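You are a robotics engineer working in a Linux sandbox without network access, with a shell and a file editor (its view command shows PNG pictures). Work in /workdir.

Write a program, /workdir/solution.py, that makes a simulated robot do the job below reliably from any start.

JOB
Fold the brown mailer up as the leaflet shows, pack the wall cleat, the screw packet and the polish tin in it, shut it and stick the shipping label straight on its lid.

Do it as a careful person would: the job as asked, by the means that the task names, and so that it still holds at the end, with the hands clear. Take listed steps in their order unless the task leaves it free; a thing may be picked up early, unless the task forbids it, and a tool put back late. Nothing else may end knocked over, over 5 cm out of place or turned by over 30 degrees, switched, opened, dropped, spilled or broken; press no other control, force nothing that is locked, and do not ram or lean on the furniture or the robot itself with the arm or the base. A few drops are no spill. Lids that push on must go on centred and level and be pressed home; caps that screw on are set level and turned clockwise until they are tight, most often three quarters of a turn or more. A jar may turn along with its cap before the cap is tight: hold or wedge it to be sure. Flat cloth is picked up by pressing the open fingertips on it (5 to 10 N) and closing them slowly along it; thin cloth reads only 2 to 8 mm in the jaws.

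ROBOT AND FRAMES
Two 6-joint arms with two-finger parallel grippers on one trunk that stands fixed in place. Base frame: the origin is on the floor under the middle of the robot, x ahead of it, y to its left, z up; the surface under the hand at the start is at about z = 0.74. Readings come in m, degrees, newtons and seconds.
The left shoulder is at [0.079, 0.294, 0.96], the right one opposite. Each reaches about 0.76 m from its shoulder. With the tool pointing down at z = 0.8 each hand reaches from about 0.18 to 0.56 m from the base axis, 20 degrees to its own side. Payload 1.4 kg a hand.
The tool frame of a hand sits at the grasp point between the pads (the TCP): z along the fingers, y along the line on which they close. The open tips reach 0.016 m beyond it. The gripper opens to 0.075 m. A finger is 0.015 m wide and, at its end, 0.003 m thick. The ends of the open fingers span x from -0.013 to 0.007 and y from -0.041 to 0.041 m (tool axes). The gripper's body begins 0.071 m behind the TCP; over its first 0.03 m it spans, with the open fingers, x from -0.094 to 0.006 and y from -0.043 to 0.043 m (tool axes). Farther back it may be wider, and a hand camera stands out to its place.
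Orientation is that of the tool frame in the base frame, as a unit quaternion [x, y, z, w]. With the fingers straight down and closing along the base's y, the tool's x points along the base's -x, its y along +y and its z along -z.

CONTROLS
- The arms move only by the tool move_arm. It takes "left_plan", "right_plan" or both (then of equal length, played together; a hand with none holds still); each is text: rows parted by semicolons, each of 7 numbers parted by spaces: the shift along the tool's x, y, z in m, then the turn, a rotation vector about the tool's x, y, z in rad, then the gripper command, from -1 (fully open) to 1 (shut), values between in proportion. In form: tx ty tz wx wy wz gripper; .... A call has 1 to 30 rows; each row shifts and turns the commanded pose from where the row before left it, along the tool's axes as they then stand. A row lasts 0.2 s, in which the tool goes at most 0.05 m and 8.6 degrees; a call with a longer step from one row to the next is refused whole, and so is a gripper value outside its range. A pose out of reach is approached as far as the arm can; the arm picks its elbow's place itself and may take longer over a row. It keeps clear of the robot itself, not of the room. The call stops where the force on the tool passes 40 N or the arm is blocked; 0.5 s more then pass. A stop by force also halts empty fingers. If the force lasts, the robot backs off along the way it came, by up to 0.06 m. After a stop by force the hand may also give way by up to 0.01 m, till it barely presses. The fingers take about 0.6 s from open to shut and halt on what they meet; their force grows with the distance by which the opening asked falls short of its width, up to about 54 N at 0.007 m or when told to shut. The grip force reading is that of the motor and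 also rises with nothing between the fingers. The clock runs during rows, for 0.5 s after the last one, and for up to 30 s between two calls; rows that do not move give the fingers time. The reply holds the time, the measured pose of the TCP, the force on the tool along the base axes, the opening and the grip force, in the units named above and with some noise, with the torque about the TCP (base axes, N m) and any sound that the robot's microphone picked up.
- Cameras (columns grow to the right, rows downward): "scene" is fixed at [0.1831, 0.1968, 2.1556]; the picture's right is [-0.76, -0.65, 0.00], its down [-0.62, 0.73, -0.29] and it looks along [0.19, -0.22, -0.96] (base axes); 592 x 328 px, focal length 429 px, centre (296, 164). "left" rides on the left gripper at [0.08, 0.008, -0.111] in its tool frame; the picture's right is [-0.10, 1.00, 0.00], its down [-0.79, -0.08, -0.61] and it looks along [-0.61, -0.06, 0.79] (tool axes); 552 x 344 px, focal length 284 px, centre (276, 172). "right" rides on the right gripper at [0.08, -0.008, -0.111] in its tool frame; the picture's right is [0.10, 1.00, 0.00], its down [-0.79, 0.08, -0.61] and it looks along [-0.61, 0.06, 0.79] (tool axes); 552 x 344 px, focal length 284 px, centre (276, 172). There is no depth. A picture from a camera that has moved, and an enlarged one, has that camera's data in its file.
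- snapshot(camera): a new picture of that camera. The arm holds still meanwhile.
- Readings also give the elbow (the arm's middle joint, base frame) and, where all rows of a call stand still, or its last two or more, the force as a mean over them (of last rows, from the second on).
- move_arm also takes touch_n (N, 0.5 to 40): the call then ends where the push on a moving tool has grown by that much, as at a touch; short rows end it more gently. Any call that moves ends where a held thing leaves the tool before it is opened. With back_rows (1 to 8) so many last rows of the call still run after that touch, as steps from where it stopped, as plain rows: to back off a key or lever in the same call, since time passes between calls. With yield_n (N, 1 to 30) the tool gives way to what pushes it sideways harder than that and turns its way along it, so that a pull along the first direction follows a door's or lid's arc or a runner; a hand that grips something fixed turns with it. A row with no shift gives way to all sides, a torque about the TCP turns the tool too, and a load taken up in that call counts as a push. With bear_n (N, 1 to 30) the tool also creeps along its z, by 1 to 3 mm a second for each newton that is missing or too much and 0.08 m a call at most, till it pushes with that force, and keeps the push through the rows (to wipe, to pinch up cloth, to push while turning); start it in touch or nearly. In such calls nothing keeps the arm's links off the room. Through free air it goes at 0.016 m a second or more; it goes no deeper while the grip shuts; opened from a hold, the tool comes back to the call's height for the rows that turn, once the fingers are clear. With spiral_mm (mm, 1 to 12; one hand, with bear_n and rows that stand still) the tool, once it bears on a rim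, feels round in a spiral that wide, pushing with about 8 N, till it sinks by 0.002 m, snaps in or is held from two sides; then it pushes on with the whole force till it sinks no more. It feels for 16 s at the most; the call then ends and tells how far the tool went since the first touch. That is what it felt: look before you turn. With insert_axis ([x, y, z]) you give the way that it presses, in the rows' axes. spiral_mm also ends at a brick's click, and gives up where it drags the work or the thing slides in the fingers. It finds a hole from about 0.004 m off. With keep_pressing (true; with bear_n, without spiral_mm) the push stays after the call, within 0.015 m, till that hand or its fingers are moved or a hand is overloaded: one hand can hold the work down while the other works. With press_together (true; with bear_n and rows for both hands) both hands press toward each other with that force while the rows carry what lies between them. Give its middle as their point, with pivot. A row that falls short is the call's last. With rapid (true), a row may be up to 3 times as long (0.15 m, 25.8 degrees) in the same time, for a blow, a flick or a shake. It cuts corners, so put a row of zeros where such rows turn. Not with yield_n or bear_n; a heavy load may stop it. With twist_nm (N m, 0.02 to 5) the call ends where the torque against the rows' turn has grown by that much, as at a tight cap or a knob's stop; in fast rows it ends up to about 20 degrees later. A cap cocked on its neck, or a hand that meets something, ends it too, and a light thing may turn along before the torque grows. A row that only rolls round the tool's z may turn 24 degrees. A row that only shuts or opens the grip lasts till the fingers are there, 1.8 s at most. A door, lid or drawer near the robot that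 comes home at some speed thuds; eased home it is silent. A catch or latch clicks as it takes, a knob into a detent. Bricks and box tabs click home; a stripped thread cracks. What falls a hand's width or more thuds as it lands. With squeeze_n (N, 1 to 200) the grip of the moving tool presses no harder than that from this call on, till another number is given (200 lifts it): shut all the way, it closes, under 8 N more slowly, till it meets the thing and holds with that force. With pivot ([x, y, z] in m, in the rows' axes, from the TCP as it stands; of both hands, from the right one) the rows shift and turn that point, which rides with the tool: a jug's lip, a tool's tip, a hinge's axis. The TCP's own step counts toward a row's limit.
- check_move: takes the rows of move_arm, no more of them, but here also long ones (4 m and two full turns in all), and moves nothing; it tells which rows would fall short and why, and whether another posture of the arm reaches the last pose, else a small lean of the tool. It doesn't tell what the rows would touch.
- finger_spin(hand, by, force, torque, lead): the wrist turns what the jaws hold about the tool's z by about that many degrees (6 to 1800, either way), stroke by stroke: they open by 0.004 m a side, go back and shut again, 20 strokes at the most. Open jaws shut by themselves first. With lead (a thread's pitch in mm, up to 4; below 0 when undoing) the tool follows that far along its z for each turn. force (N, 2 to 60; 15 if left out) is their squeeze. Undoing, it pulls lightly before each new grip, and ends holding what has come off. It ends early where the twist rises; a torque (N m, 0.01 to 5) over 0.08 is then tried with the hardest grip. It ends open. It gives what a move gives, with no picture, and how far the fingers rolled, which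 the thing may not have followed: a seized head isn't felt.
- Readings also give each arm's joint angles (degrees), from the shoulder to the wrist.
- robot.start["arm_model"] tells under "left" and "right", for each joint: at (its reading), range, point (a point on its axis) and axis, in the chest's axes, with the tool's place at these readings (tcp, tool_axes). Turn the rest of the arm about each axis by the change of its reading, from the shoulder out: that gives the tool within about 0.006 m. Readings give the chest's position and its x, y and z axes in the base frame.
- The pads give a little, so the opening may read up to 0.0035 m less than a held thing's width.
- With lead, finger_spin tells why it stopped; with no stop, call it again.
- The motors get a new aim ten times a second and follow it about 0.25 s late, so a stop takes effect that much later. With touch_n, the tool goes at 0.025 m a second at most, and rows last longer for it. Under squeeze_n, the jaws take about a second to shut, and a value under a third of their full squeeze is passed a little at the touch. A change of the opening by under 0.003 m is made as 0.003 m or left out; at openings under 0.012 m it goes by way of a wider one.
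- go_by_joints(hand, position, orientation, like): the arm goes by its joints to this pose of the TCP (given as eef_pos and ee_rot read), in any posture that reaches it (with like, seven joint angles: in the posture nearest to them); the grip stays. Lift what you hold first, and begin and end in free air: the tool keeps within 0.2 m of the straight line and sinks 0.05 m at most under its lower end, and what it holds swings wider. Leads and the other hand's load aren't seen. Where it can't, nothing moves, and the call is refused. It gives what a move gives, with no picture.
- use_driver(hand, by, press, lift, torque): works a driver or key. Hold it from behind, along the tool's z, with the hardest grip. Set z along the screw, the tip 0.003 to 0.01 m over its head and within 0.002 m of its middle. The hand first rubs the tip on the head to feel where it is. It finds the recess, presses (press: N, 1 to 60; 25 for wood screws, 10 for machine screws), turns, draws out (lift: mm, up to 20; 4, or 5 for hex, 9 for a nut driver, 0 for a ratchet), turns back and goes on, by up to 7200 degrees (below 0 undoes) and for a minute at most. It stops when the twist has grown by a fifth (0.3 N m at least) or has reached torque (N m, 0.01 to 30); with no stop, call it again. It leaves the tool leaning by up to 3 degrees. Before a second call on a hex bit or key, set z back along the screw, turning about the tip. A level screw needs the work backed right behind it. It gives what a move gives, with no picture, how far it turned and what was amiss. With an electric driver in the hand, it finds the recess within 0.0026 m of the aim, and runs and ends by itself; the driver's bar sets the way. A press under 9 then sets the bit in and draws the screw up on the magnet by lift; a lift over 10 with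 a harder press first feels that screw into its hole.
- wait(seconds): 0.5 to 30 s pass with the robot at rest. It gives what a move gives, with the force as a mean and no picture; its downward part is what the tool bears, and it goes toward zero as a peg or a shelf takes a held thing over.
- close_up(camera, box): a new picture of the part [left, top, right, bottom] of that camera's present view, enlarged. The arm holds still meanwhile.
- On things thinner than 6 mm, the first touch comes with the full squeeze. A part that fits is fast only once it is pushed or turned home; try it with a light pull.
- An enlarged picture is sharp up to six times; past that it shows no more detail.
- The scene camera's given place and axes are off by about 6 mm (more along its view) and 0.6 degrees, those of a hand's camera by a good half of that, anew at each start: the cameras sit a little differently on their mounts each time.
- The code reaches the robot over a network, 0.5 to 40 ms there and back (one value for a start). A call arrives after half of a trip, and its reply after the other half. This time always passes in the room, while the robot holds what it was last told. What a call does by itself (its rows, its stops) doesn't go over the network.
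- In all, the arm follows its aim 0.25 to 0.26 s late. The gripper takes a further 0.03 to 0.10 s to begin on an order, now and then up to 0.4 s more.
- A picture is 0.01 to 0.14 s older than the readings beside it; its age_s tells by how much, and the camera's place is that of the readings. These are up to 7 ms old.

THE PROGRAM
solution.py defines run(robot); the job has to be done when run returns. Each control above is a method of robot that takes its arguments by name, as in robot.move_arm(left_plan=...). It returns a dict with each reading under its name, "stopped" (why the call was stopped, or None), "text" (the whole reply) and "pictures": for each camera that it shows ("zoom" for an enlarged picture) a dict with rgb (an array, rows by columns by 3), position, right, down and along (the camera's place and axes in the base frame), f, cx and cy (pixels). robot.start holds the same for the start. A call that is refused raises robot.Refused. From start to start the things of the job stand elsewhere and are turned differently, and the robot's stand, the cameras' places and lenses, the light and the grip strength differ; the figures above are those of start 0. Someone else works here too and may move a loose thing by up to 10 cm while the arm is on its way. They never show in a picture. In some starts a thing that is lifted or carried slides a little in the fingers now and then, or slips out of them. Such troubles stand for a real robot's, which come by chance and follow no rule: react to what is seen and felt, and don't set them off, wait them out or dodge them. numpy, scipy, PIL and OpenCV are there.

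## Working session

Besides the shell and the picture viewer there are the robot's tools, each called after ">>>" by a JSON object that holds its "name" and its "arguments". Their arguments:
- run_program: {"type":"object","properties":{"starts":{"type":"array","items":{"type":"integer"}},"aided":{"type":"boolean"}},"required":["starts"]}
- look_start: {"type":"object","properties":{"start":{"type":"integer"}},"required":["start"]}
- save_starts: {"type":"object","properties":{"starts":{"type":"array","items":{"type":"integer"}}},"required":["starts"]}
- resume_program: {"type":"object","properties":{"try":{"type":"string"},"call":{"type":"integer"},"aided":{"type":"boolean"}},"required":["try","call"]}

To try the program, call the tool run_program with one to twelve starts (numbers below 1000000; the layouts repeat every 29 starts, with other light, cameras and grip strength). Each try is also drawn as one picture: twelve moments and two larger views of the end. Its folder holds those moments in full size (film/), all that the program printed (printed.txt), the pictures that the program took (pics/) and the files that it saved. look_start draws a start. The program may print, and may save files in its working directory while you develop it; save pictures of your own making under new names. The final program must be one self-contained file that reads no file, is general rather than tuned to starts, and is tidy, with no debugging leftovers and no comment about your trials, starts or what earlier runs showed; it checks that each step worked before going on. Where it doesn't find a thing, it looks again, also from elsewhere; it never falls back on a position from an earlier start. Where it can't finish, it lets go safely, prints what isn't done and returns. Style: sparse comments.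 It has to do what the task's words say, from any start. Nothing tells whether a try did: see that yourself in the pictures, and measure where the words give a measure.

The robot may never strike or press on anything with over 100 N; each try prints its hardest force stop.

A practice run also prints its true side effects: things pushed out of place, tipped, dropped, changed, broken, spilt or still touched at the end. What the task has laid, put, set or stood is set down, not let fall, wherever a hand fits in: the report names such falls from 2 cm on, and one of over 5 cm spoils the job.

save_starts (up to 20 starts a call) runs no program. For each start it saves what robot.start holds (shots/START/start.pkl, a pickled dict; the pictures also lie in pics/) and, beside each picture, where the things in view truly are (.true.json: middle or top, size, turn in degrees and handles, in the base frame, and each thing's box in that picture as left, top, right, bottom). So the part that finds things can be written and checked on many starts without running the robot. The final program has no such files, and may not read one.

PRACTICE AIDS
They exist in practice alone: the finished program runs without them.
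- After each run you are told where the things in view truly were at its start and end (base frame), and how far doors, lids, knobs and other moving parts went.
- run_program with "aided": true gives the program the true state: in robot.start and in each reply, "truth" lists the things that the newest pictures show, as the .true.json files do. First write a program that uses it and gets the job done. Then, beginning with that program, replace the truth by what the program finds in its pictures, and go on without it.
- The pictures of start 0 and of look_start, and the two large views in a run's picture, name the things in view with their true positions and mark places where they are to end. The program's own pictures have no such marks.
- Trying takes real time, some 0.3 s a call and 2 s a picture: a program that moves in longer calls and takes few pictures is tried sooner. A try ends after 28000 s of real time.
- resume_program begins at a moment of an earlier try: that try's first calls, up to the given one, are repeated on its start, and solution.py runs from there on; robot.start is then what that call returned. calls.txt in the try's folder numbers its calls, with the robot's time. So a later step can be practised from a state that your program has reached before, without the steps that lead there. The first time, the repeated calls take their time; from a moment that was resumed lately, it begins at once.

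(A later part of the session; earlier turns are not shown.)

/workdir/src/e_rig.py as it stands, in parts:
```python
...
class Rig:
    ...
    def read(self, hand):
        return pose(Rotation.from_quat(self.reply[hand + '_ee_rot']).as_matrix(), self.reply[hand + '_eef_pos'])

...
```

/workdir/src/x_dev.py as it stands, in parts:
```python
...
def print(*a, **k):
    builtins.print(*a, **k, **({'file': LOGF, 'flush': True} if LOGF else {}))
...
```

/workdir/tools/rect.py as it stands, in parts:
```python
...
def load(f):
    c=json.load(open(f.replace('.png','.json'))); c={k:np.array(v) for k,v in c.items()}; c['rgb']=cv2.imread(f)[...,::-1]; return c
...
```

```bash
cd /workdir && for s in 0 1 2 3 6 9 17 28; do echo == $s; sed -n '/CK 3/,/CK 5/p' runs/083_start$s/log.txt | grep -E 'seen|Looking|STOP|Trouble' | cut -c1-170; done; sed -n '/def refit/,/^def find_mailer/p' src/d_vision.py | head -90
```

```text
== 0
[189] seen [375.8  -0.4] -86.8 0.70 front=67 | (375 2 -87 0) Lbe=89 Lfe=-5 Rbe=90 Rfe=-5
[203] seen [377.3  -1.2] -87.8 0.65 Lfe=3 front=70 | (377 1 -88 0) Lbe=89 Lfe=90 Rbe=90 Rfe=-5
[217] seen [378.3  -1.8] -88.6 0.67 Lfe=4 front=68 | (378 0 -89 0) Lbe=89 Lfe=95 Rbe=90 Rfe=-5
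[231] seen [379.1  -2.4] -89.3 0.65 Lfe=-0 front=68 | (379 0 -90 0) Lbe=89 Lfe=98 Rbe=90 Rfe=-5
    raise Trouble(f'the {name} does not stay folded')
<run_path>.Trouble: the left front ear does not stay folded
== 1
[177] seen [381.7  -5.3] -84.5 0.65 front=84 | (381 -6 -84 0) Lbe=89 Lfe=-6 Rfe=-6
[191] seen [383.4  -6.3] -85.6 0.65 Lfe=93 front=85 | (383 -7 -85 0) Lbe=89 Lfe=90 Rfe=-6
[205] seen [383.6  -5.9] -85.3 0.65 Rfe=92 front=85 | (384 -7 -85 0) Lbe=89 Lfe=90 Rfe=91
[210] seen [385.8  -5.4] -84.0 0.71 back=88 | (386 -6 -84 0) back=88 front=85 Lbe=89 Rbe=91 Rfe=91
  [219] STOPPED stopped in row 4 (left hand): the held thing left the tool; the commanded pose is now the measured one
[230] seen [383.6  67.3] -89.5 0.55 back=88 front=89 | (385 67 -89 0) back=88 front=87 Lbe=90 Lfe=90 Linner=100 Louter=90 Ltop=80 Rfe=91
[255] seen [372.1 -30.7] -71.6 0.41 lid=-0 | (373 -33 -71 0) Louter=90 Ltop=80 Rbe=90 Rfe=90 Rinner=98 Router=90 Rtop=81
== 2
[165] seen [376.4  -1.2] -85.5 0.72 front=83 | (376 -1 -85 0) Lbe=90
[179] seen [376.9  -1.5] -85.9 0.72 Lfe=92 front=83 | (376 -2 -86 0) Lbe=89 Lfe=90
[193] seen [377.3  -1.1] -85.3 0.71 Rfe=92 front=83 | (377 -1 -85 0) Lbe=89 Lfe=90 Rfe=90
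[198] seen [380.5   2.1] -85.0 0.76 back=89 | (380 2 -85 0) back=89 front=84 Lbe=89 Rbe=90 Rfe=90
[218] seen [383.8  59.1] -90.2 0.64 back=89 front=84 | (384 59 -90 0) back=90 front=87 Lbe=90 Lfe=90 Linner=100 Louter=90 Ltop=81 Rfe=90
[239] seen [377.  -28.3] -71.0 0.53 lid=0 | (377 -28 -71 0) Louter=90 Ltop=80 Rbe=90 Rfe=90 Rinner=99 Router=90 Rtop=81
== 3
[344] seen [378.7 -23.1] -85.5 0.56 front=85 | (377 -20 -86 0) Lfe=-9 Rbe=91 Rfe=-9
Looking again, as the left hand has not got the front ear flat on its wall
[359] seen [379.3 -27.4] -85.8 0.50 Lfe=0 front=85 | (378 -25 -86 0) Lfe=48 Rbe=91 Rfe=-9
[373] seen [382. -29.] -87.5 0.46 Lfe=92 front=86 | (380 -26 -87 0) Lfe=91 Rbe=91 Rfe=-9
[387] seen [382.8 -28.3] -86.8 0.50 Rfe=92 front=86 | (381 -26 -87 0) Lfe=91 Rbe=91 Rfe=90
[392] seen [386.3 -27.9] -85.4 0.63 back=89 | (386 -25 -86 0) back=89 front=86 Lbe=89 Rbe=91 Rfe=90
[414] seen [384.4  30.8] -88.7 0.39 back=88 front=90 | (387 30 -89 3) back=89 front=88 Lbe=90 Lfe=90 Linner=100 Louter=90 Ltop=80 Rfe=89
[439] seen [372.7 -54.5] -70.4 0.45 lid=-0 | (373 -53 -70 0) front=89 Rbe=90 Rfe=90 Rinner=99 Router=90 Rtop=81
== 6
[256] seen [387.1 -19. ] -85.0 0.60 front=83 | (385 -17 -85 0) Lbe=89 Rbe=91
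[270] seen [388.4 -19.9] -86.1 0.62 Lfe=93 front=84 | (387 -18 -86 0) Lbe=89 Lfe=91 Rbe=91
[285] seen [389.4 -19.3] -85.8 0.57 Rfe=97 front=84 | (388 -18 -85 0) Lbe=89 Lfe=91 Rbe=91 Rfe=91
[290] seen [397.9 -17. ] -86.9 0.81 back=88 | (397 -15 -87 0) back=88 front=84 Lbe=89 Rbe=88 Rfe=91
    raise Trouble(f'the tabs of the {hand} wall do not click home')
<run_path>.Trouble: the tabs of the left wall do not click home
== 9
[159] seen [375.3   1.3] -86.2 0.66 front=86 | (373 2 -86 0) Lbe=89 Lfe=-12 Rfe=-12
[174] seen [375.7   0.7] -86.7 0.69 Lfe=92 front=87 | (373 1 -87 0) Lbe=89 Lfe=90 Rfe=-12
[188] seen [376.7   1.5] -85.8 0.65 Rfe=92 front=87 | (375 2 -86 0) Lbe=89 Lfe=90 Rfe=90
[193] seen [384.8   1.8] -86.3 0.68 back=89 | (383 4 -86 1) back=89 front=87 Lbe=89 Rbe=89 Rfe=90
  [202] STOPPED stopped in row 4 (left hand): the held thing left the tool; the commanded pose is now the measured one
[211] seen [385.9  58.3] -89.6 0.64 back=90 front=87 | (385 59 -90 0) back=90 front=88 Lbe=90 Lfe=90 Linner=98 Louter=90 Ltop=82 Rfe=90
  [220] STOPPED stopped in row 4 (right hand): the held thing left the tool; the commanded pose is now the measured one
[234] seen [374.9 -39.1] -71.4 0.43 lid=2 | (372 -38 -71 0) front=89 Ltop=81 Rbe=90 Rfe=90 Rinner=98 Router=90 Rtop=82
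== 17
[198] seen [ 377.7 -123. ] -86.5 0.63 front=84 | (377 -123 -86 0) back=44 front=86 Rbe=91 Rfe=-11
[212] seen [ 378.2 -123.5] -87.0 0.63 Lfe=92 front=82 | (378 -123 -87 0) back=44 front=84 Lfe=90 Rbe=91 Rfe=-11
Looking again, as a pose was out of reach
[232] seen [327.2   6.8] -120.3 0.44 Rfe=-1 front=86 | (318 12 -120 25) Lfe=74 Rbe=91 Rfe=92
Looking again, as a pose was out of reach
[247] seen [385.8 -68.9] -123.3 0.08 Rfe=-1 front=86 | (395 -74 -123 39) back=40 front=64 Lfe=74 Rbe=91 Rfe=91
    raise Trouble('the mailer does not look as it should')
<run_path>.Trouble: the mailer does not look as it should
== 28
[162] seen [371.6  18.9] -85.7 0.67 front=85 | (370 18 -85 0) Lbe=89 Lfe=-8 Rfe=-8
[177] seen [372.4  18.6] -86.3 0.63 Lfe=92 front=85 | (371 18 -86 0) Lbe=89 Lfe=90 Rfe=-8
[192] seen [373.1  19.4] -85.7 0.65 Rfe=92 front=86 | (372 19 -85 0) Lbe=89 Lfe=90 Rfe=91
[197] seen [379.2  20.7] -85.2 0.76 back=89 | (378 20 -85 0) back=89 front=86 Lbe=89 Rbe=90 Rfe=91
  [206] STOPPED stopped in row 4 (left hand): the held thing left the tool; the commanded pose is now the measured one
[217] seen [385.4 118.4] -89.3 0.63 back=89 front=87 | (384 117 -89 0) back=89 front=88 Lbe=90 Lfe=90 Linner=98 Louter=90 Ltop=82 Rfe=90
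[240] seen [375.1 -14.2] -71.5 0.55 lid=0 | (374 -15 -71 0) Lbe=90 Louter=90 Ltop=81 Rfe=90 Rinner=98 Router=90 Rtop=81
def refit(views, mailer, free=(), spans=(20, 12, 6, 3, 2), sd=(0.01, 0.05, 15)):
    """Fits the mailer's place and the free panels' angles to its outline; also the share of it that fits."""
    spread = np.r_[sd[0], sd[0], sd[1], [sd[2]] * len(free)]

    def varied(x):
        return Mailer(mailer.place @ nudge(vec(x[0], x[1], 0, 0, 0, x[2])),
                      mailer.angles | {name: mailer.angles[name] + d for name, d in zip(free, x[3:])})

    x = np.zeros(len(spread))
    for span in spans:
        guess, found, expected = varied(x), [], 0
        for view in views:
            points, out, up, frames = rim_in_view(view, guess, view.T)
            pixels = view.project(points)
            along = view.project(points + np.cross(up, out) * MM) - pixels
            normals = along[:, ::-1] * (1, -1) / (np.linalg.norm(along, axis=1)[:, None] + 1e-9)
            normals *= np.sign(((view.project(points + out * MM) - pixels) * normals).sum(1))[:, None]
            offset, height = edge_offsets(view, pixels, normals, span)
            eye = view.T[:3, 3]
            behind = view.on_level(pixels + normals * 4, TABLE - 5 * MM)
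            ok = ~guess.hidden(eye, behind, frames)
            expected += ok.sum()
            ok &= height > 0.1
            found.append((view, ok, (points - rim_points(guess))[ok], normals[ok],
                          ((pixels * normals).sum(1) + offset)[ok]))

        def misfit(x):
            rim = rim_points(varied(x))
            return np.concatenate([(v.project(rim[ok] + d) * n).sum(1) - aim for v, ok, d, n, aim in found])

        for _ in range(3):
            r = misfit(x)
            J = np.stack([(misfit(x + d) - r) / 1e-3 for d in np.diag(spread) * 1e-3], 1)
            w = 1 / (1 + (r / (0.15 * span)) ** 2) / (0.3 * span) ** 2
            x = x - spread * np.linalg.solve(J.T @ (J * w[:, None]) + np.eye(len(x)), J.T @ (w * r) + x / spread)
    return varied(x), (np.abs(r) < 1.2).sum() / (expected + 1)
```

```bash
cd /workdir && sed -n '/CK 4/,$p' runs/083_start6/log.txt | grep -v '^ *File\|^    \|\^^\|sight \|^Traceback' | cut -c1-170 | head -30; for s in 1 2 3 9 28; do echo == $s; sed -n '/CK 4/,/CK 5/p' runs/083_start$s/log.txt | grep -E 'tilted|under| 90 | 168 |shut|drag' | cut -c1-110; done
```

```text
CK 4 285 t 532.5
[290] seen [397.9 -17. ] -86.9 0.81 back=88 | (397 -15 -87 0) back=88 front=84 Lbe=89 Rbe=88 Rfe=91
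[293]   tilted l [264.   -6.9  10.1] [-1.7  0.2  1.9] w0.0 
[294]   under l [239.9 -11.    4.3] [ 2.6  5.2 -1.4] w0.0 
[296]   90 l [108.3  -8.   99.1] [-4.1  3.   0.1] w71.8 
[297]   168 l [ 94.9 -10.5  75.6] [-3.9  2.5  0.5] w71.8 
[298]   228 l [ 99.1 -13.5  34.3] [-3.5  2.6  0.8] w51.9 
[299]   250 l [99.4 -6.8 25.3] [0.2 0.2 2.4] w21.9 
[300]   shut l [102.3 -12.   23.6] [-2.   2.   0.2] w2.1 
[302]   drag l [103.5  -9.   15.9] [-7.1  5.1 16. ] w2.7 
[304]   shut l [100.4  -7.   29.9] [-0.9  1.  -0.6] w2.1 
[306]   drag l [101.9  -4.2  19.9] [-6.2  3.2 20.9] w2.7 
[308]   shut l [103.3  -6.2  32.9] [-0.7  0.4 -5.6] w2.1 
[310]   drag l [102.   -4.7  15.4] [-0.1  0.8  8. ] w2.7 
<run_path>.Trouble: the tabs of the left wall do not click home

(399 -14 -88 0) front=84 Lbe=89 Lfe=89 Ltop=12 Rbe=87 Rfe=90
== 1
[213]   tilted l [263.5  -6.1  10.5] [-0.9  0.7  2.6] w0.0 
[214]   under l [234.9 -10.4   8.5] [ 2.2  3.1 -2.8] w0.0 
[216]   90 l [109.9  -9.8  99.5] [-4.4  3.9  1.7] w71.6 
[217]   168 l [90.2 -9.7 80.3] [-1.3  1.1  4. ] w71.8 
[220]   shut l [95.1 -7.  31.1] [-6.7  6.  17.1] w14.4 
[222]   shut l [99.6 -7.9 29.7] [-0.1  0.4 -0.4] w8.4 
[224]   drag l [101.2  -5.   17.3] [-2.3  1.3 16.1] w9.3 
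[233]   tilted r [262.8  -7.   11. ] [-0.6 -1.   2.7] w0.0 
[234]   under r [233.8  -9.4  10.8] [ 0.3 -3.7  1.8] w0.0 
[236]   90 r [107.9  -8.1 100.8] [-4.4 -4.9  1.7] w71.6 
[237]   168 r [88.7 -8.4 80.2] [-4.1 -2.8  2.7] w71.8 
[240]   shut r [90.7 -7.3 31.5] [-3.  -4.5  6.7] w17.7 
[242]   shut r [97.1 -6.3 33.8] [-2.9 -2.4  0.1] w8.4 
[244]   drag r [97.3 -3.  21.1] [-6.1 -1.4 16.5] w9.5 
== 2
[201]   tilted l [264.1  -6.2  10.6] [0.2 1.2 1. ] w0.0 
[202]   under l [235.5  -9.9   7.6] [ 3.5  3.7 -2.9] w0.0 
[204]   90 l [110.6 -10.4  97.3] [-4.2  4.5  1.9] w71.6 
[205]   168 l [ 91.3 -10.3  79.2] [-2.8  1.4  3.6] w71.9 
[208]   shut l [93.3 -5.9 28.7] [-3.4  4.4  4.3] w18.3 
[210]   shut l [100.1  -5.6  31.7] [-0.2  0.   0.1] w8.4 
[212]   drag l [101.4  -3.1  18.4] [-4.1  1.6 17.4] w9.3 
[221]   tilted r [261.6  -5.5   9.5] [-0.8 -0.5  2.1] w0.0 
[222]   under r [231.7  -9.1   8. ] [ 0.2 -1.2 -0.6] w0.0 
[224]   90 r [109.2  -9.9  97.1] [-4.4 -4.9  2.3] w71.6 
[225]   168 r [90.7 -9.9 75.7] [-3.3 -3.4  3.1] w71.9 
[228]   shut r [93.7 -6.1 30.1] [-2.2 -1.9  8. ] w8.4 
[230]   drag r [95.3 -2.8 18.8] [-5.5 -1.2 18.8] w9.3 
== 3
[395]   tilted l [263.1  -5.3   8.1] [0.2 0.3 2.4] w0.0 
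[396]   under l [234.1  -8.2   6.4] [ 1.2  2.9 -0.1] w0.0 
[398]   90 l [109.1  -6.9  97. ] [-3.3  3.4  1.6] w71.6 
[399]   168 l [89.3 -7.4 76.6] [-2.4  3.4  2.4] w71.8 
[402]   shut l [92.3 -4.3 27.8] [-5.   5.8  7.8] w19.8 
[404]   shut l [97.4 -4.7 29.8] [-0.2  0.6 -1.4] w8.6 
[406]   drag l [99.4 -1.7 17.7] [-5.8  1.4 20.9] w9.3 
[417]   tilted r [260.8  -6.   11.4] [-3.1  0.9  2.4] w0.0 
[418]   under r [231.   -8.    9.9] [ 2.1 -1.3 -3.1] w0.0 
[420]   90 r [108.3  -9.8  99.3] [-3.7 -4.8  1. ] w71.6 
[421]   168 r [88.2 -9.4 79.8] [-3.5 -2.2  3.2] w71.8 
[424]   shut r [87.4 -8.1 31. ] [-1.1 -2.4  5.6] w17.3 
[426]   shut r [94.9 -6.  33.6] [-1.9 -0.7 -1. ] w8.7 
[428]   drag r [95.6 -3.2 21.8] [-5.  -0.8 19.7] w9.3 
== 9
[196]   tilted l [264.5  -9.2   9.4] [-0.7 -0.4  2.4] w0.0 
[197]   under l [236.3 -12.2   7. ] [ 2.8  3.6 -3.2] w0.0 
[199]   90 l [110.7 -12.3  96.4] [-4.5  3.1  1.6] w71.7 
[200]   168 l [ 91.  -11.8  77. ] [-1.9  1.4  3.3] w71.7 
[203]   shut l [98.4 -6.1 27.8] [-1.9  1.4  2. ] w8.5 
[205]   drag l [99.4 -4.  17.5] [-4.2  0.4 15.7] w9.5 
[214]   tilted r [264.5  -0.6  12.1] [-1.7 -0.8  2.1] w0.0 
[215]   under r [232.1  -1.2  12.4] [-0.7 -0.2  1.7] w0.0 
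[217]   90 r [111.6  -2.5 100.7] [-3.9 -3.9  2.1] w71.7 
[218]   168 r [91.1 -1.9 80.5] [-2.8 -3.   2.7] w71.7 
[221]   shut r [97.1 -0.4 30.1] [-0.6 -0.3  1.7] w8.5 
[223]   drag r [98.1  1.  21.2] [-2.5 -0.4 14.6] w9.2 
== 28
[200]   tilted l [261.3  -6.4  11.6] [-0.9 -1.8  2. ] w0.0 
[201]   under l [233.9  -9.8   9.8] [ 2.2  4.7 -3. ] w0.0 
[203]   90 l [109.6 -11.9  98.7] [-4.6  3.   0.7] w71.6 
[204]   168 l [ 88.2 -11.1  79.9] [-2.3  1.9  2.2] w71.9 
[207]   shut l [92.1 -6.5 30.5] [-3.9  3.  14.3] w15.8 
[209]   shut l [98.7 -8.4 30. ] [-0.   0.7  0.1] w8.4 
[211]   drag l [99.9 -4.5 17.6] [-4.3 -0.1 16.6] w9.3 
[220]   tilted r [263.5  -3.4   9.6] [-0.7 -0.3  1.3] w0.0 
[221]   under r [233.5  -5.6   8.2] [-3.2 -1.1  1.3] w0.0 
[223]   90 r [110.6  -5.9  99.6] [-3.6 -5.2  1.6] w71.6 
[224]   168 r [91.4 -5.4 79.6] [-3.3 -3.7  1.9] w71.9 
[227]   shut r [91.4 -2.2 30.9] [-3.3 -5.   4.9] w16.7 
[229]   shut r [97.1 -3.4 33.2] [-1.9 -1.9  0.1] w8.7 
[231]   drag r [98.5  0.4 21.6] [-4.5 -1.6 17.6] w9.6 
```

```bash
cd /workdir && python3 - <<'E'
import pickle,glob
seen=0
for f in sorted(glob.glob('runs/0[78]*/log.pkl')):
    try: L=pickle.load(open(f,'rb'))
    except Exception: continue
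    for n,aim,r,o in L:
        t=r.get('text','')
        if 'out of reach' in t or 'short' in t:
            print(f,n,r.get('stopped'),[l for l in t.split('\n') if 'reach' in l or 'short' in l]); seen+=1
E
sed -n '/CK 5/,/CK 6/p' runs/083_start3/log.txt | grep -E 'low|held|Looking|cleat' | cut -c1-140 | head -24; for s in 1 2 9 28; do grep -E ' low | held [0-9]' runs/083_start$s/log.txt | cut -c1-100 | paste - - ; done
```

```text
runs/080_start2/log.pkl 363 None ['right hand out of reach, approached as far as the arm can: row 13 (row 13: joint 4 at its end (1 is at the shoulder); short by 0.007 m and 2.0 degrees)']
runs/080_start2/log.pkl 368 None ['right hand out of reach, approached as far as the arm can: row 1 (row 1: joint 4 at its end (1 is at the shoulder); short by 0.011 m and 0.0 degrees)']
runs/080_start2/log.pkl 370 None ['right hand out of reach, approached as far as the arm can: row 1 (row 1: joint 4 at its end (1 is at the shoulder); short by 0.01 m and 0.0 degrees)']
runs/080_start2/log.pkl 372 None ['right hand out of reach, approached as far as the arm can: row 1 (row 1: joint 4 at its end (1 is at the shoulder); short by 0.007 m and 0.0 degrees)']
runs/080_start2/log.pkl 378 None ['right hand out of reach, approached as far as the arm can: row 1 (row 1: joint 4 at its end (1 is at the shoulder); short by 0.009 m and 5.0 degrees)']
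runs/080_start2/log.pkl 383 None ['right hand out of reach, approached as far as the arm can: row 1 (row 1: joint 4 at its end (1 is at the shoulder); short by 0.01 m and 0.0 degrees)']
runs/080_start2/log.pkl 385 None ['right hand out of reach, approached as far as the arm can: row 1 (row 1: joint 4 at its end (1 is at the shoulder); short by 0.009 m and 0.0 degrees)']
runs/080_start2/log.pkl 387 None ['right hand out of reach, approached as far as the arm can: row 1 (row 1: joint 4 at its end (1 is at the shoulder); short by 0.008 m and 0.0 degrees)']
runs/080_start2/log.pkl 393 None ['right hand out of reach, approached as far as the arm can: row 1 (row 1: joint 4 at its end (1 is at the shoulder); short by 0.011 m and 6.0 degrees)']
runs/080_start2/log.pkl 398 None ['right hand out of reach, approached as far as the arm can: row 1 (row 1: joint 4 at its end (1 is at the shoulder); short by 0.01 m and 0.0 degrees)']
runs/080_start2/log.pkl 400 None ['right hand out of reach, approached as far as the arm can: row 1 (row 1: joint 4 at its end (1 is at the shoulder); short by 0.01 m and 0.0 degrees)']
runs/080_start2/log.pkl 402 None ['right hand out of reach, approached as far as the arm can: row 1 (row 1: joint 4 at its end (1 is at the shoulder); short by 0.009 m and 0.0 degrees)']
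runs/081_start10/log.pkl 9 None ['right hand out of reach, approached as far as the arm can: row 4 (row 4: joint 4 at its end (1 is at the shoulder); short by 0.02 m and 0.0 degrees)']
runs/081_start11/log.pkl 9 None ['right hand out of reach, approached as far as the arm can: row 4 (row 4: joint 4 at its end (1 is at the shoulder); short by 0.02 m and 0.0 degrees)']
runs/081_start12/log.pkl 9 None ['right hand out of reach, approached as far as the arm can: row 4 (row 4: joint 4 at its end (1 is at the shoulder); short by 0.02 m and 0.0 degrees)']
runs/081_start14/log.pkl 9 None ['right hand out of reach, approached as far as the arm can: row 4 (row 4: joint 4 at its end (1 is at the shoulder); short by 0.018 m and 0.0 degrees)']
runs/081_start17/log.pkl 9 None ['right hand out of reach, approached as far as the arm can: row 4 (row 4: joint 4 at its end (1 is at the shoulder); short by 0.019 m and 0.0 degrees)']
runs/081_start7/log.pkl 9 None ['right hand out of reach, approached as far as the arm can: row 4 (row 4: joint 4 at its end (1 is at the shoulder); short by 0.01 m and 0.0 degrees)']
runs/081_start8/log.pkl 9 None ['right hand out of reach, approached as far as the arm can: row 4 (row 4: joint 4 at its end (1 is at the shoulder); short by 0.019 m and 0.0 degrees)']
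runs/081_start9/log.pkl 9 None ['right hand out of reach, approached as far as the arm can: row 4 (row 4: joint 4 at its end (1 is at the shoulder); short by 0.02 m and 0.0 degrees)']
runs/083_start14/log.pkl 289 None ['right hand out of reach, approached as far as the arm can: row 2 (row 2: the arm would meet the other arm; short by 0.026 m and 0.0 degrees)']
runs/083_start17/log.pkl 222 None ['right hand out of reach, approached as far as the arm can: row 3 (row 3: the arm would meet the other arm; short by 0.008 m and 0.0 degrees)']
runs/083_start17/log.pkl 237 None ["right hand out of reach, approached as far as the arm can: row 8 (row 8: the arm would meet the robot's body; short by 0.015 m and 3.0 degrees)"]
runs/083_start23/log.pkl 299 None ['right hand out of reach, approached as far as the arm can: row 2 (row 2: the arm would meet the other arm; short by 0.006 m and 0.0 degrees)']
runs/083_start4/log.pkl 178 None ["right hand out of reach, approached as far as the arm can: row 11 (row 11: the arm would meet the robot's body; short by 0.003 m and 4.0 degrees)"]
runs/083_start4/log.pkl 180 None ["right hand out of reach, approached as far as the arm can: row 1 (row 1: the arm would meet the robot's body; short by 0.012 m and 0.0 degrees)"]
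runs/083_start4/log.pkl 182 None ["right hand out of reach, approached as far as the arm can: row 2 (row 2: the arm would meet the robot's body; short by 0.006 m and 0.0 degrees)"]
runs/083_start4/log.pkl 191 None ["right hand out of reach, approached as far as the arm can: row 11 (row 11: the arm would meet the robot's body; short by 0.004 m and 4.0 degrees)"]
runs/083_start4/log.pkl 193 None ["right hand out of reach, approached as far as the arm can: row 1 (row 1: the arm would meet the robot's body; short by 0.012 m and 0.0 degrees)"]
runs/083_start4/log.pkl 195 None ["right hand out of reach, approached as far as the arm can: row 3 (row 3: the arm would meet the robot's body; short by 0.006 m and 0.0 degrees)"]
runs/083_start4/log.pkl 204 None ["right hand out of reach, approached as far as the arm can: row 11 (row 11: the arm would meet the robot's body; short by 0.004 m and 4.0 degrees)"]
runs/083_start4/log.pkl 206 None ["right hand out of reach, approached as far as the arm can: row 1 (row 1: the arm would meet the robot's body; short by 0.012 m and 0.0 degrees)"]
runs/083_start4/log.pkl 208 None ["right hand out of reach, approached as far as the arm can: row 1 (row 1: the arm would meet the robot's body; short by 0.003 m and 0.0 degrees)"]
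[442]    cleat 0.86 [532.7 262.4] 120 | [534. 266. 748.] -61.0
[444]    cleat 0.91 [530.8 265.3] 119 | [534. 266. 748.] -61.0
[446] low [ 2.3 -1.1 -1.4] [-0.3 -0.2  1.8]
[447] held 43.1
[461] in box wall cleat 1.09
[468] low [-2.8 -0.7 -2.5] [ 1.1 -2.2  8. ]
[469] held 47.3
[487] low [ 1.1  2.  -1.5] [-1.1  0.1  1.8]
[488] held 50.7
[262] low [-3.5 -1.5  0.3] [-1.7 -1.3  9.2]	[263] held 43.1
[284] low [-0.7 -0.1 -0.2] [-1.4  0.9  2.8]	[285] held 47.1
[306] low [-4.   4.1 11.3] [-7.4 -1.9 20.9]	[318] low [-4.7  0.4 -0.3] [-5.2 -0.9  5.8]
[319] held 50.9	
[54] low [-0.6  0.8  0.2] [0.2 0.2 1.6]	[55] held 43.1
[69] low [-5.7  1.5 -0. ] [-8.   2.   6.6]	[70] held 47.4
[246] low [1.1 3.1 0.9] [-0.3 -0.2  3.1]	[247] held 43.1
[265] low [ 2.4 -0.2  0.3] [-2.8  0.   1.5]	[266] held 47.1
[284] low [ 0.4  2.7 -0.2] [-6.6 -0.7 -0.1]	[285] held 50.5
[67] low [-4.6  0.7  1.6] [-10.1  -1.4   5.9]	[68] held 47.3
[241] low [-2.2  1.3  0.4] [0.2 0.1 2.8]	[242] held 43.2
[263] low [-0.1 -1.6  1. ] [-0.5  0.6  2.3]	[264] held 47.3
[283] low [-2.6 -0.2  0.5] [0.3 0.5 1.8]	[284] held 51.0
[54] low [-0.6 -2.3 -0.4] [-6.6 -1.   1.1]	[55] held 43.1
[247] low [-1.3  0.3  0.1] [-1.1  0.3  1.5]	[248] held 43.1
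[268] low [-4.4  1.3  0.4] [-0.3  0.7  1.8]	[269] held 47.4
[288] low [-2.8 -0.5 -1.7] [-0.7  0.1  2.4]	[289] held 50.8
```

```bash
cd /workdir && cat src/f_plan.py; sed -n 1,59p src/d_wares.py
```

```text
# ---------------------------------------------------------------- laying out the work

PIVOT = vec(0, 60, 0) * MM  # the flat blank turns about this point in the least room
CARRY_LEANS = (0, 10, 20, 30)
LEANS = {'wall cleat': (8, 16, 24), 'screw packet': (0, 8, 16, 24), 'polish tin': (12, 18)}


class Ground:
    """A map of how far each place on the table is from some outlines."""

    STEP, LOW = 3 * MM, vec(0, -0.8)

    def __init__(self, outlines):
        free = np.ones((500, 340), np.uint8)
        for outline in outlines:
            cv2.fillPoly(free, [np.round((outline[:, :2] - self.LOW) / self.STEP).astype(np.int32)], 0)
        self.map = (cv2.distanceTransform(free, cv2.DIST_L2, 5) - cv2.distanceTransform(1 - free, cv2.DIST_L2, 5)) * self.STEP

    def room(self, points):
        """The least distance of a set of points, or of each of several sets."""
        cells = (points[..., :2] - self.LOW) / self.STEP
        return map_coordinates(self.map, [cells[..., 1], cells[..., 0]], order=1, mode='nearest').min(-1, initial=1)


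def footprint(name, place):
    corners = apply(place, item_outline(name))
    return np.concatenate([np.linspace(a, b, 1 + int(norm(b - a) / 0.012), endpoint=False)
                           for a, b in zip(corners, np.roll(corners, -1, 0))])


def others(bench, name):
    return [footprint(other, place) for other, place in bench.items.items() if other != name]


def lying(mailer):
    return [corners for corners in mailer.corners().values() if corners[:, 2].min() < TABLE + THICK]


class Stations:
    """Where the mailer lies for each stage of the job."""

    def __init__(self, bench):
        feeder = apply(bench.label, flat(np.vstack([FEEDER, rectangle(LABEL)])))[:, 1].max()
        x = max(0.378, bench.front + 0.05)
        y = min(max(0, feeder + 0.275), bench.left - 0.355)
        self.flat = on_table(min(0.352, bench.back - 0.345), y, -90)
        self.folding = on_table(x, y, -90)
        self.last_wall = on_table(x, max(y + 0.06, feeder + 0.375), -90)
        self.packing = on_table(x - 0.005, max(y - 0.04, feeder + 0.2, -0.11), -70)
        self.shutting = on_table(0.378, max(0, feeder + 0.28), -90)


def blank_route(bench, start, goal):
    """Places along which the flat blank gets to its goal with the most room."""
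    a, b = apply(start, PIVOT), apply(goal, PIVOT)
    shortest = wrap(heading(goal) - heading(start))
    best = (-np.inf, None)
    for angle, x, y, early in itertools.product({shortest, shortest - 360 * np.sign(shortest)}, (0, 0.03, 0.06),
                                                (0, -0.02, 0.02), (0, 0.5, 1)):
        if abs(angle) > 250:
            continue
        via = b + vec(x, y, 0)
        first = np.sign(angle) * min(abs(angle), 50) * early
        stages = [(a, 0), (via, first), (via, angle), (b, angle)]
        route = [start]
        for (p, u), (q, v) in zip(stages, stages[1:]):
            count = int(np.ceil(max(norm(q - p) / 0.02, abs(v - u) / 6)))
            route += [tool(turn(EZ, u + t * (v - u)) @ start[:3, :3], p + t * (q - p), PIVOT)
                      for t in np.linspace(0, 1, count + 1)[1:]]
        rims = [apply(place, RIM[::3]) for place in route[1:] or route]
        room = min(min(bench.clearance(rim, 0), rim[:, 0].min() - 0.11, bench.left + 0.01 - rim[:, 1].max()) for rim in rims)
        score = 10 * min(room, 0.02) - 0.5 * np.vstack(rims)[:, 1].max() - 0.001 * len(route)
        if score > best[0]:
            best = (score, route)
    return best[1]


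def grasp_room(rig, name, T, mailer, ground):
    """How much room the left hand has to come down round an item (mm)."""
    jaw = ITEMS[name][0] * MM + 0.02
    points = rig.arm['left'].spheres(T, jaw)[0]
    crowd = 20 + (ground.room(points[points[:, 2] < TABLE + THICK + 4 * MM]) - 4 * MM) / MM
    return min(rig.ease('left', T, mailer, jaw), rig.ease('left', shifted(T, EZ * 0.07), mailer), 4 * crowd - 60)


def best_grasp(rig, name, place, mailer, leans):
    """The roomiest pose in which the left hand takes an item, with its lean; or None."""
    ground = Ground(others(rig.bench, name) + lying(mailer))
    yaws = range(-105, 106, 15) if name == 'polish tin' else (heading(place) + 90, heading(place) - 90)
    options = [(tool(leaning(yaw, lean), place[:3, 3]), lean) for yaw in yaws for lean in leans]
    rooms = [min(grasp_room(rig, name, T, mailer, ground), 60) - 0.2 * lean for T, lean in options]
    return options[int(np.argmax(rooms))] if max(rooms) > 12 else None


def drag_path(rig, name, place, mailer):
    """The shortest way along which an item can slide to where the hand can take it: shifts, or None."""
    bench, step, half = rig.bench, 0.01, 30
    shifts = grid((-half * step,) * 2, ((half + 0.5) * step,) * 2, step, 0)
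    feet = footprint(name, place) + shifts[:, :, None]
    room = np.min([Ground(others(bench, name) + lying(mailer)).room(feet), bench.left - feet[..., 1].max(-1),
                   feet[..., 0].min(-1) - bench.front], 0)
    least = min(room[half, half] - 2 * MM, 0.01)
    queue, seen = [(0, [(half, half)])], set()
    while queue:
        cost, cells = heapq.heappop(queue)
        here = cells[-1]
        if here in seen:
            continue
        seen.add(here)
        shift = shifts[here]
        if norm(shift) > 0.03 and room[here] > 0.015 and here[0] % 2 == here[1] % 2 == 0 and all(
                best_grasp(rig, name, shifted(place, shift - unit(shift) * lag), mailer, CARRY_LEANS) for lag in (-0.005, 0.01)):
            return [shifts[cell] for cell in cells[:0:-2]][::-1]
        for move in itertools.product((-1, 0, 1), repeat=2):
            cell = (here[0] + move[0], here[1] + move[1])
            if cell not in seen and 0 <= min(cell) and max(cell) <= 2 * half and room[cell] > least:
                heapq.heappush(queue, (cost + norm(move) * (1 + 200 * max(0.025 - room[cell], 0)), cells + [cell]))
    return None


class Staging:
    """Chooses how to get the items out of the blank's way, to places from where they can be packed."""

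    def __init__(self, rig, mailer, box, route=(), stations=()):
        self.rig, self.mailer, self.box = rig, mailer, box
        self.swept, self.work = (Ground([corners for place in places for corners in lying(Mailer(place))])
                                 for places in (route, stations))

    def room(self, foot):
        return min(self.swept.room(foot) - 0.012, self.work.room(foot) - 0.026)

    def suits(self, name, place):
        return self.room(footprint(name, place)) > 0 and best_grasp(self.rig, name, place, self.box, LEANS[name])

    def spot(self, name, lean, before=np.inf):
        """The foremost free place along the table's left edge, or None."""
        bench = self.rig.bench
        ground, spots = Ground(others(bench, name) + lying(self.mailer)), []
        for x, y, yaw in itertools.product(np.arange(bench.front + 0.03, min(before, 0.62), 0.01),
                                           bench.left - np.arange(0.033, 0.3, 0.01), (0, -30, 30, -60)):
            place = on_table(x, y, yaw + 90)
            foot = footprint(name, place)
            room = min(self.room(foot) - 0.005, ground.room(foot) - 0.014, bench.left - 0.005 - foot[:, 1].max(),
                       foot[:, 0].min() - bench.front - 0.003)
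            if room > 0:
                spots.append((x - 0.5 * y + abs(yaw) / 1500 - 2 * min(room, 0.008), yaw, place))
        for _, yaw, place in sorted(spots, key=lambda spot: spot[0]):
            if (grasp_room(self.rig, name, tool(leaning(yaw, lean), place[:3, 3]), self.mailer, ground) > 20
                    and self.suits(name, place)):
                return place
        return None

    def next_move(self):
        """An item with its grasp and the place to carry it to, or with no grasp and the shifts to drag it by."""
        rig, items = self.rig, self.rig.bench.items
        names = sorted(items, key=lambda name: items[name][0, 3])
        amiss = [name for name in names if not self.suits(name, items[name])]
        grasps = {name: best_grasp(rig, name, items[name], self.mailer, CARRY_LEANS) for name in names}
        for name in sorted(names, key=lambda name: (name not in amiss, bool(grasps[name]))) * bool(amiss):
            if grasps[name]:
                goal = self.spot(name, grasps[name][1], np.inf if name in amiss else items[name][0, 3] - 0.025)
            else:
                goal = drag_path(rig, name, items[name], self.mailer)
            if goal is not None:
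                return name, grasps[name], goal
        return None


ITEMS = {'wall cleat': (44, 130), 'screw packet': (48, 70), 'polish tin': (52, 52)}
THICK = 16 * MM


def item_outline(name):
    """Corners of an item's foot; x runs across its narrow side."""
    a, b = vec(*ITEMS[name]) * MM / 2
    if a == b:
        return np.array([(a * cosd(t), a * sind(t), 0) for t in range(0, 360, 15)])
    return vec((a, b, 0), (-a, b, 0), (-a, -b, 0), (a, -b, 0))


def item_mask(view, name):
    warm, yellow = view.warm, view.yellow
    mask = {'wall cleat': (warm > 0.27) & (yellow > 0.3 * warm) & (yellow < 0.85 * warm),
            'screw packet': yellow < -0.18,
            'polish tin': (warm > 0.35) & (yellow < 0.25 * warm)}[name].astype(np.uint8)
    kernel = np.ones((3, 3), np.uint8)
    return cv2.morphologyEx(cv2.morphologyEx(mask, cv2.MORPH_CLOSE, kernel), cv2.MORPH_OPEN, kernel)


def hull(points):
    return cv2.convexHull(np.float32(points))[:, 0]


def find_item(view, name, bench):
    """The pose of an item that lies flat on the table and how well its shape fits (0 to 1), or None."""
    foot = item_outline(name)
    corners = np.vstack([foot, foot + EZ * THICK])
    area = cv2.contourArea(np.float32(foot[:, :2]))
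    best = (None, 0)
    for contour in cv2.findContours(item_mask(view, name), cv2.RETR_EXTERNAL, cv2.CHAIN_APPROX_NONE)[0]:
        pixels = hull(contour[:, 0] + 0.5)
        if len(pixels) < 4 or view.rays(pixels)[:, 2].max() > -0.1:
            continue
        ground = np.float32(view.on_level(pixels, TABLE + THICK / 2)[:, :2])
        if not 0.6 < cv2.contourArea(ground) / area < 2.2:
            continue
        centre, (w, h), yaw = cv2.minAreaRect(ground)
        rim = np.concatenate([np.linspace(a, b, 1 + int(norm(b - a) / 2), endpoint=False)
                              for a, b in zip(pixels, np.roll(pixels, -1, 0))])

        def placed(x):
            return pose(turn(EZ, x[2]), (x[0] * MM, x[1] * MM, TABLE))

        def misfit(x):
            shape = hull(view.project(apply(placed(x), corners)))
            return [cv2.pointPolygonTest(shape, (float(u), float(v)), True) - 0.5 for u, v in rim]

        x = vec(centre[0] / MM, centre[1] / MM, yaw + 90 * (w > h))
        x += least_squares(lambda d: misfit(x + d - 100), np.full(3, 100.0), diff_step=1e-3, loss='soft_l1').x - 100
        shape = hull(view.project(apply(placed(x), corners)))
        common = cv2.intersectConvexConvex(shape, pixels)[0]
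        overlap = common / (cv2.contourArea(shape) + cv2.contourArea(pixels) - common)
        if overlap > best[1] and bench.holds(placed(x)):
            best = (placed(x), overlap)
    return best
```

```bash
cd /workdir && sed -n '1,/CK 2/p' runs/083_start3/log.txt | grep -E 'stage|low|held|Looking|STOP|set ' | cut -c1-150 | head -24;  sed -n '1,/CK 2/p' runs/083_start3/log.txt | grep -E 'stage|low|held|Looking|STOP|set ' | cut -c1-150 | tail -12; cat src/f_calib.py | sed -n 52,118p
```

```text
[50] stage wall cleat [530. 262.]
[54] low [0.1 0.2 0.5] [-2.5  1.   1.3]
[55] held 38.6
  [56] STOPPED stopped in row 4 (left hand): the held thing left the tool; the commanded pose is now the measured one
Looking again, as stopped in row 4 (left hand): the held thing left the tool; the commanded pose is now the measured one
[64] stage wall cleat [530. 262.]
[68] low [-1.3 -0.1  0.1] [-2.9  1.5  1.1]
[69] held 38.8
  [70] STOPPED stopped in row 4 (left hand): the held thing left the tool; the commanded pose is now the measured one
Looking again, as stopped in row 4 (left hand): the held thing left the tool; the commanded pose is now the measured one
[78] stage wall cleat [530. 262.]
[82] low [-1.  -0.7  1.2] [ 0.3 -0.1  2.3]
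[83] held 38.8
  [84] STOPPED stopped in row 4 (left hand): the held thing left the tool; the commanded pose is now the measured one
Looking again, as stopped in row 4 (left hand): the held thing left the tool; the commanded pose is now the measured one
[92] stage wall cleat [530. 262.]
[96] low [-1.1 -1.4  1.2] [-0.1  0.9  2.8]
[97] held 0.00
Looking again, as the wall cleat is not in the fingers
[104] stage wall cleat [530. 262.]
[108] low [-1.5 -0.8  1.2] [-0.1  0.1  1.9]
[109] held 38.4
  [110] STOPPED stopped in row 4 (left hand): the held thing left the tool; the commanded pose is now the measured one
Looking again, as stopped in row 4 (left hand): the held thing left the tool; the commanded pose is now the measured one
  [194] STOPPED stopped in row 4 (left hand): the held thing left the tool; the commanded pose is now the measured one
Looking again, as stopped in row 4 (left hand): the held thing left the tool; the commanded pose is now the measured one
[202] stage wall cleat [530. 262.]
[206] low [-0.8 -1.6  1. ] [-0.7 -0.3  1. ]
[207] held 38.2
  [208] STOPPED stopped in row 4 (left hand): the held thing left the tool; the commanded pose is now the measured one
Looking again, as stopped in row 4 (left hand): the held thing left the tool; the commanded pose is now the measured one
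[216] stage wall cleat [20. 40.  0.]
[230] stage wall cleat [530. 262.]
[234] low [-0.  -0.5  0.4] [-0.5  0.9  2. ]
[235] held 43.1
[239] set [-0.4  0.8  3.4] [-1.6  0.1  0.5]
    raise Trouble('the flat mailer is not to be seen')


def weigh(info, play):
    """Whitening matrix for a pose measured with this information and some play."""
    covariance = np.linalg.inv(info + np.eye(6) * 1e-3) + np.diag(np.square(play))
    return np.linalg.cholesky(np.linalg.inv(covariance)).T


def sight_poses(hand, centre):
    s = SIDE[hand]
    for x, y, z, yaw, out, lean in ((0.00, 0.12, 0.15, 0, 0, 0), (0.00, 0.13, 0.07, -60, 0, -20),
                                    (0.06, 0.04, 0.10, -90, 25, 0), (-0.03, 0.02, 0.08, -40, 10, 25),
                                    (0.04, -0.03, 0.12, -45, 40, 0), (0.12, 0.10, 0.08, -10, 30, -20),
                                    (0.02, 0.10, 0.09, 35, 10, 0), (0.00, 0.06, 0.17, -20, 15, 10)):
        R = turn(EZ, s * yaw) @ turn(EY, -out) @ turn(EX, s * lean) @ DOWN
        yield tool(R, (centre[0] + x, centre[1] + s * y, TABLE + z))


def sightings(rig, hand, mailer):
    """Looks at the blank from several postures: joint readings with the camera's pose, and where the fingertips show."""
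    arm, shots, views = rig.arm[hand], [], []
    centre = np.clip(mailer.at(0, 60)[:2] - (0.05, 0), (0.33, -0.12), (0.38, 0.06))
    for target in sight_poses(hand, centre):
        if rig.ease(hand, target) < 20:
            continue
        rig.go(hand, target, rest=2)
        view = rig.look(hand)
        T, info, count = fit_flat([view], mailer, (30, 20, 12, 6, 3, 2))
        views.append(view)
        dbg_note('sight', hand, count)
        if count > 50:
            shots.append((arm.inverse(view.read)[0], inv(mailer.place) @ T, weigh(info, [1.2 * MM] * 3 + [0.005] * 3)))
    rig.go(hand, parked(hand))
    return shots, fingertips(views)


def calibrate(rig):
    """Fits joint offsets and camera mounts to pictures of the flat blank; returns it and whether all agrees."""
    mailer, scene, scene_info = survey(rig)
    shots, tips = zip(*[sightings(rig, hand, mailer) for hand in HANDS])
    scene_weight = weigh(scene_info, [0.2 * MM] * 3 + [0.0002] * 3)
    each_arm = [0.006] * 3 + [0.04] * 3 + [0.002, 0.003, 0.0015] + [0.0035, 0.0035, 0.006] + [0.005] * 3
    spread = np.r_[each_arm, each_arm, [0.006, 0.006, 0.01] + [0.007] * 3, [0.05] * 3]

    def take(x):
        for arm, part in zip(rig.arm.values(), (x[:15], x[15:30])):
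            arm.adjust(part[:6], part[6:9], part[9:])
        rig.scene.T = rig.scene.given @ nudge(x[30:36])
        return mailer.place @ nudge(vec(x[36], x[37], 0, 0, 0, x[38]))

    def misfit(x):
        place = take(x)
        r = [x / spread, scene_weight @ gap(place @ scene, rig.scene.T)]
        for arm, taken, spots in zip(rig.arm.values(), shots, tips):
            for q, seen, weight in taken:
                camera = shifted(arm.forward(q + arm.offset), arm.shift) @ arm.camera @ arm.mount
                r.append(weight @ gap(place @ seen, camera))
            d = apply(inv(arm.camera @ arm.mount), vec((5.5, -38.3, 15.5), (5.5, 38.3, 15.5)) * MM)
            r.append(((d[:, :2] / d[:, 2:] - spots) / 0.001).ravel())
        return np.concatenate(r)

    fit = least_squares(misfit, np.zeros(len(spread)), x_scale=spread, loss='soft_l1', f_scale=2)
    place = take(fit.x)
    mailer = observe(rig, Mailer(place))
    dbg_note('calib', [len(s) for s in shots], np.sqrt(np.mean(fit.fun ** 2)).round(2), np.degrees(fit.x[:6]), np.degrees(fit.x[15:21]), fit.x[6:9] * 1000, fit.x[21:24] * 1000, fit.x[30:36] * 1000)
    return mailer, min(map(len, shots)) >= 4 and np.mean(fit.fun ** 2) < 2 and norm(gap(place, mailer.place)[:3]) < 4 * MM
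```

```bash
cd /workdir && python3 - <<'E'
import pickle,re,numpy as np
np.set_printoptions(precision=1,suppress=True)
for s in (28,3,1,2,9):
    t=open(f'runs/083_start{s}/log.txt').read()
    a=int(re.search(r'CK 7 (\d+)',t)[1])
    L=pickle.load(open(f'runs/083_start{s}/log.pkl','rb'))
    print('==',s)
    for n,aim,r,o in L:
        if a<n<=a+14: print(n,np.array(r['left_eef_pos'])*1000,r.get('left_mean force',r['left_contact_force']),np.array(r['right_eef_pos'])*1000,r.get('right_mean force',r['right_contact_force']))
E
```

```text
== 28
357 [510.9  40.7 899.3] [0.1, -0.9, 3.0] [288.2  33.  798.6] [-1.1, -3.4, 1.7]
358 [379.6  40.5 880.1] [-2.46, 1.65, 2.83] [297.   32.9 798.4] [-1.7, -0.14, 2.3]
359 [379.8  40.3 880.1] [-4.32, 3.12, 1.32] [292.6  35.3 798.8] [0.83, 1.18, 0.92]
361 [379.8  40.2 880.2] [-2.0, 2.24, 1.93] [285.2  25.8 905.9] [-0.27, 0.2, -2.51]
362 [382.3  38.5 879.8] [-4.15, 3.03, 1.54] [287.7  26.5 910.5] [-0.13, 0.61, -2.79]
363 [382.4  38.3 879.3] [-3.14, 2.21, 1.08] [315.9  25.2 873. ] [-2.43, 0.07, 3.03]
364 [383.2  37.4 880.9] [-2.43, 2.91, 0.0] [312.8  26.8 865.2] [-1.44, -0.42, 2.47]
365 [375.3  37.1 869.4] [4.92, 1.84, 8.05] [307.1  27.  843.1] [-1.37, 0.02, 2.2]
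366 [371.1  37.9 861.6] [2.79, 9.86, 27.0] [297.6  27.5 834.8] [-0.57, 0.04, 2.05]
367 [377.9  32.1 865.9] [4.85, 14.61, 37.21] [297.3  27.  835. ] [0.89, 3.3, -0.95]
== 3
563 [508.7  14.3 912.6] [1.2, 0.4, 1.3] [288.4  17.  813.9] [-0.9, -2.4, 2.0]
564 [378.8   9.9 892.6] [0.66, 0.93, 4.06] [297.2  18.2 812.7] [-2.25, -2.47, 0.72]
566 [378.6  10.  891.8] [-0.17, 0.82, 3.13] [295.7  10.3 922.6] [-0.23, 0.61, -2.6]
567 [377.4  10.4 890.9] [0.18, 0.9, 2.99] [320.5   8.4 880.4] [-3.63, -2.35, 1.75]
568 [377.1   9.7 891.6] [0.81, 2.53, 1.01] [320.   10.5 876.9] [-2.01, -2.52, 1.71]
569 [367.1   8.7 878.4] [5.78, -0.72, 1.72] [313.4  10.2 856.8] [-1.38, -0.24, 2.04]
570 [359.8   8.  861.7] [3.89, 0.43, 2.71] [303.7  10.4 845.6] [-1.31, 0.8, 0.11]
571 [359.7   8.  861.6] [3.2, 0.6, 3.6] [286.1 -32.2 869.4] [1.1, 3.0, -1.1]
572 [356.    8.2 835.2] [1.5, 0.6, 8.3] [285.9 -33.1 869.3] [0.8, 3.3, -1.7]
573 [355.8   7.9 835. ] [-1.2, 4.0, 8.0] [ 275.3 -320.   977.9] [-3.0, 0.5, -2.2]
575 [277.8 319.  976.3] [-0.2, -0.8, -1.4] [ 273.1 -319.1  978.5] [-1.8, -0.1, -0.8]
== 1
389 [517.3  21.7 893.7] [4.6, -2.7, 1.7] [289.8  14.5 804.9] [-0.9, -4.0, 1.6]
390 [386.5  22.8 879.3] [0.71, 0.75, 3.21] [299.2  17.4 803.2] [-1.94, -3.34, 2.06]
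392 [386.1  22.8 878.8] [0.17, 0.44, 2.29] [297.1   7.7 913.4] [-0.25, 0.76, -2.27]
393 [385.3  23.1 878.6] [-1.97, 1.92, 2.59] [323.2   6.3 872.8] [-3.5, -0.12, 2.77]
394 [386.5  21.9 879.6] [-3.76, 3.7, 1.3] [321.2   7.7 869.5] [-1.79, -0.52, 2.37]
395 [376.1  21.7 863.7] [5.6, -1.14, 1.94] [314.    7.  847.3] [-1.7, -0.28, 2.08]
396 [369.4  21.5 846.5] [4.49, 0.21, 2.07] [305.    8.5 838.1] [-1.13, -0.91, 1.54]
397 [369.3  21.5 846.4] [2.6, 0.4, 2.4] [285.7 -36.8 858.7] [0.8, 3.6, -2.8]
398 [366.7  22.4 823.1] [-0.2, 2.1, 7.6] [285.7 -37.  858.9] [1.0, 4.0, -1.1]
399 [366.7  22.3 822.9] [0.1, 3.0, 8.9] [ 272.5 -321.1  974.7] [-2.8, 0.9, -2.3]
401 [272.1 316.  973.8] [-0.3, 0.4, -1.1] [ 271.  -320.   975.7] [-1.5, 0.3, -0.4]
== 2
354 [507.9  22.  901.1] [1.6, -0.5, 1.7] [289.5   4.3 800.8] [-1.5, -2.9, 2.1]
355 [379.6  21.8 883.6] [0.87, 1.28, 3.83] [298.3   6.7 798. ] [-1.03, 0.01, 0.98]
356 [378.   18.9 882.8] [-1.17, 3.88, 1.55] [296.8   6.5 797.5] [-0.36, 1.12, 0.45]
358 [377.7  18.5 882.6] [-0.78, 2.35, 2.2] [295.6  -1.4 908.1] [-0.49, 0.34, -2.62]
359 [376.   18.1 882.7] [-0.91, 1.54, 2.41] [320.6  -0.6 866.8] [-3.16, 0.3, 2.99]
360 [378.3  17.  884.1] [-4.16, 2.92, 1.27] [320.2  -0.6 863.5] [-2.53, -1.07, 2.61]
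361 [367.5  16.2 869.8] [5.04, -1.19, 2.15] [314.1  -0.9 842.6] [-1.37, -0.76, 1.71]
362 [359.8  15.8 851.8] [3.96, -0.39, 2.65] [303.6   0.2 833.5] [-1.06, -0.19, 1.3]
363 [359.8  15.8 851.7] [3.7, -1.3, 1.7] [286.6 -44.4 854.4] [1.2, 2.7, -1.1]
364 [356.6  17.2 826.4] [0.2, -0.3, 6.1] [286.5 -44.5 854.6] [1.5, 3.5, -1.7]
365 [356.7  17.1 826.2] [0.3, 2.6, 7.4] [ 276.9 -317.6  974. ] [-2.7, 0.0, -2.1]
367 [275.2 318.9 976.3] [-1.0, -1.1, -1.9] [ 275.  -316.4  974.9] [-1.2, 0.9, -0.6]
== 9
353 [493.3  21.8 902.8] [-0.6, 0.4, 2.8] [274.3  -7.7 794.1] [-1.6, -3.1, 1.6]
354 [364.5  16.6 886.7] [0.93, 0.71, 3.61] [283.   -5.1 791.7] [-0.16, 1.25, 0.46]
356 [364.   16.6 886.2] [0.15, 0.77, 2.67] [281.6 -13.4 901.2] [-0.14, 0.4, -2.46]
357 [362.   17.  885.5] [0.14, 0.78, 2.61] [307.5 -13.  860.3] [-3.09, 0.15, 2.31]
358 [364.6  15.3 886.2] [-3.89, 2.74, 1.59] [307.5 -12.1 856.5] [-2.21, -2.18, 2.13]
359 [353.7  14.3 871.9] [4.85, -0.96, 2.76] [301.  -13.  836.4] [-1.65, -0.36, 1.87]
360 [347.2  13.8 856.1] [0.89, 0.75, 4.16] [290.6 -12.5 827. ] [-1.29, -0.36, 1.62]
361 [347.2  13.8 855.9] [1.0, 1.2, 4.5] [271.7 -56.9 848.4] [1.5, 2.7, -2.8]
362 [343.2  14.5 829.1] [0.9, -0.4, 7.5] [271.5 -57.2 848.4] [1.2, 4.0, -2.3]
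363 [343.2  14.5 829. ] [-0.2, 1.8, 8.0] [ 273.9 -320.6  974. ] [-2.6, 0.4, -1.6]
365 [273.2 317.7 976.6] [-2.2, 0.2, -2.0] [ 271.9 -319.2  974.9] [-1.8, 0.1, -0.6]
```

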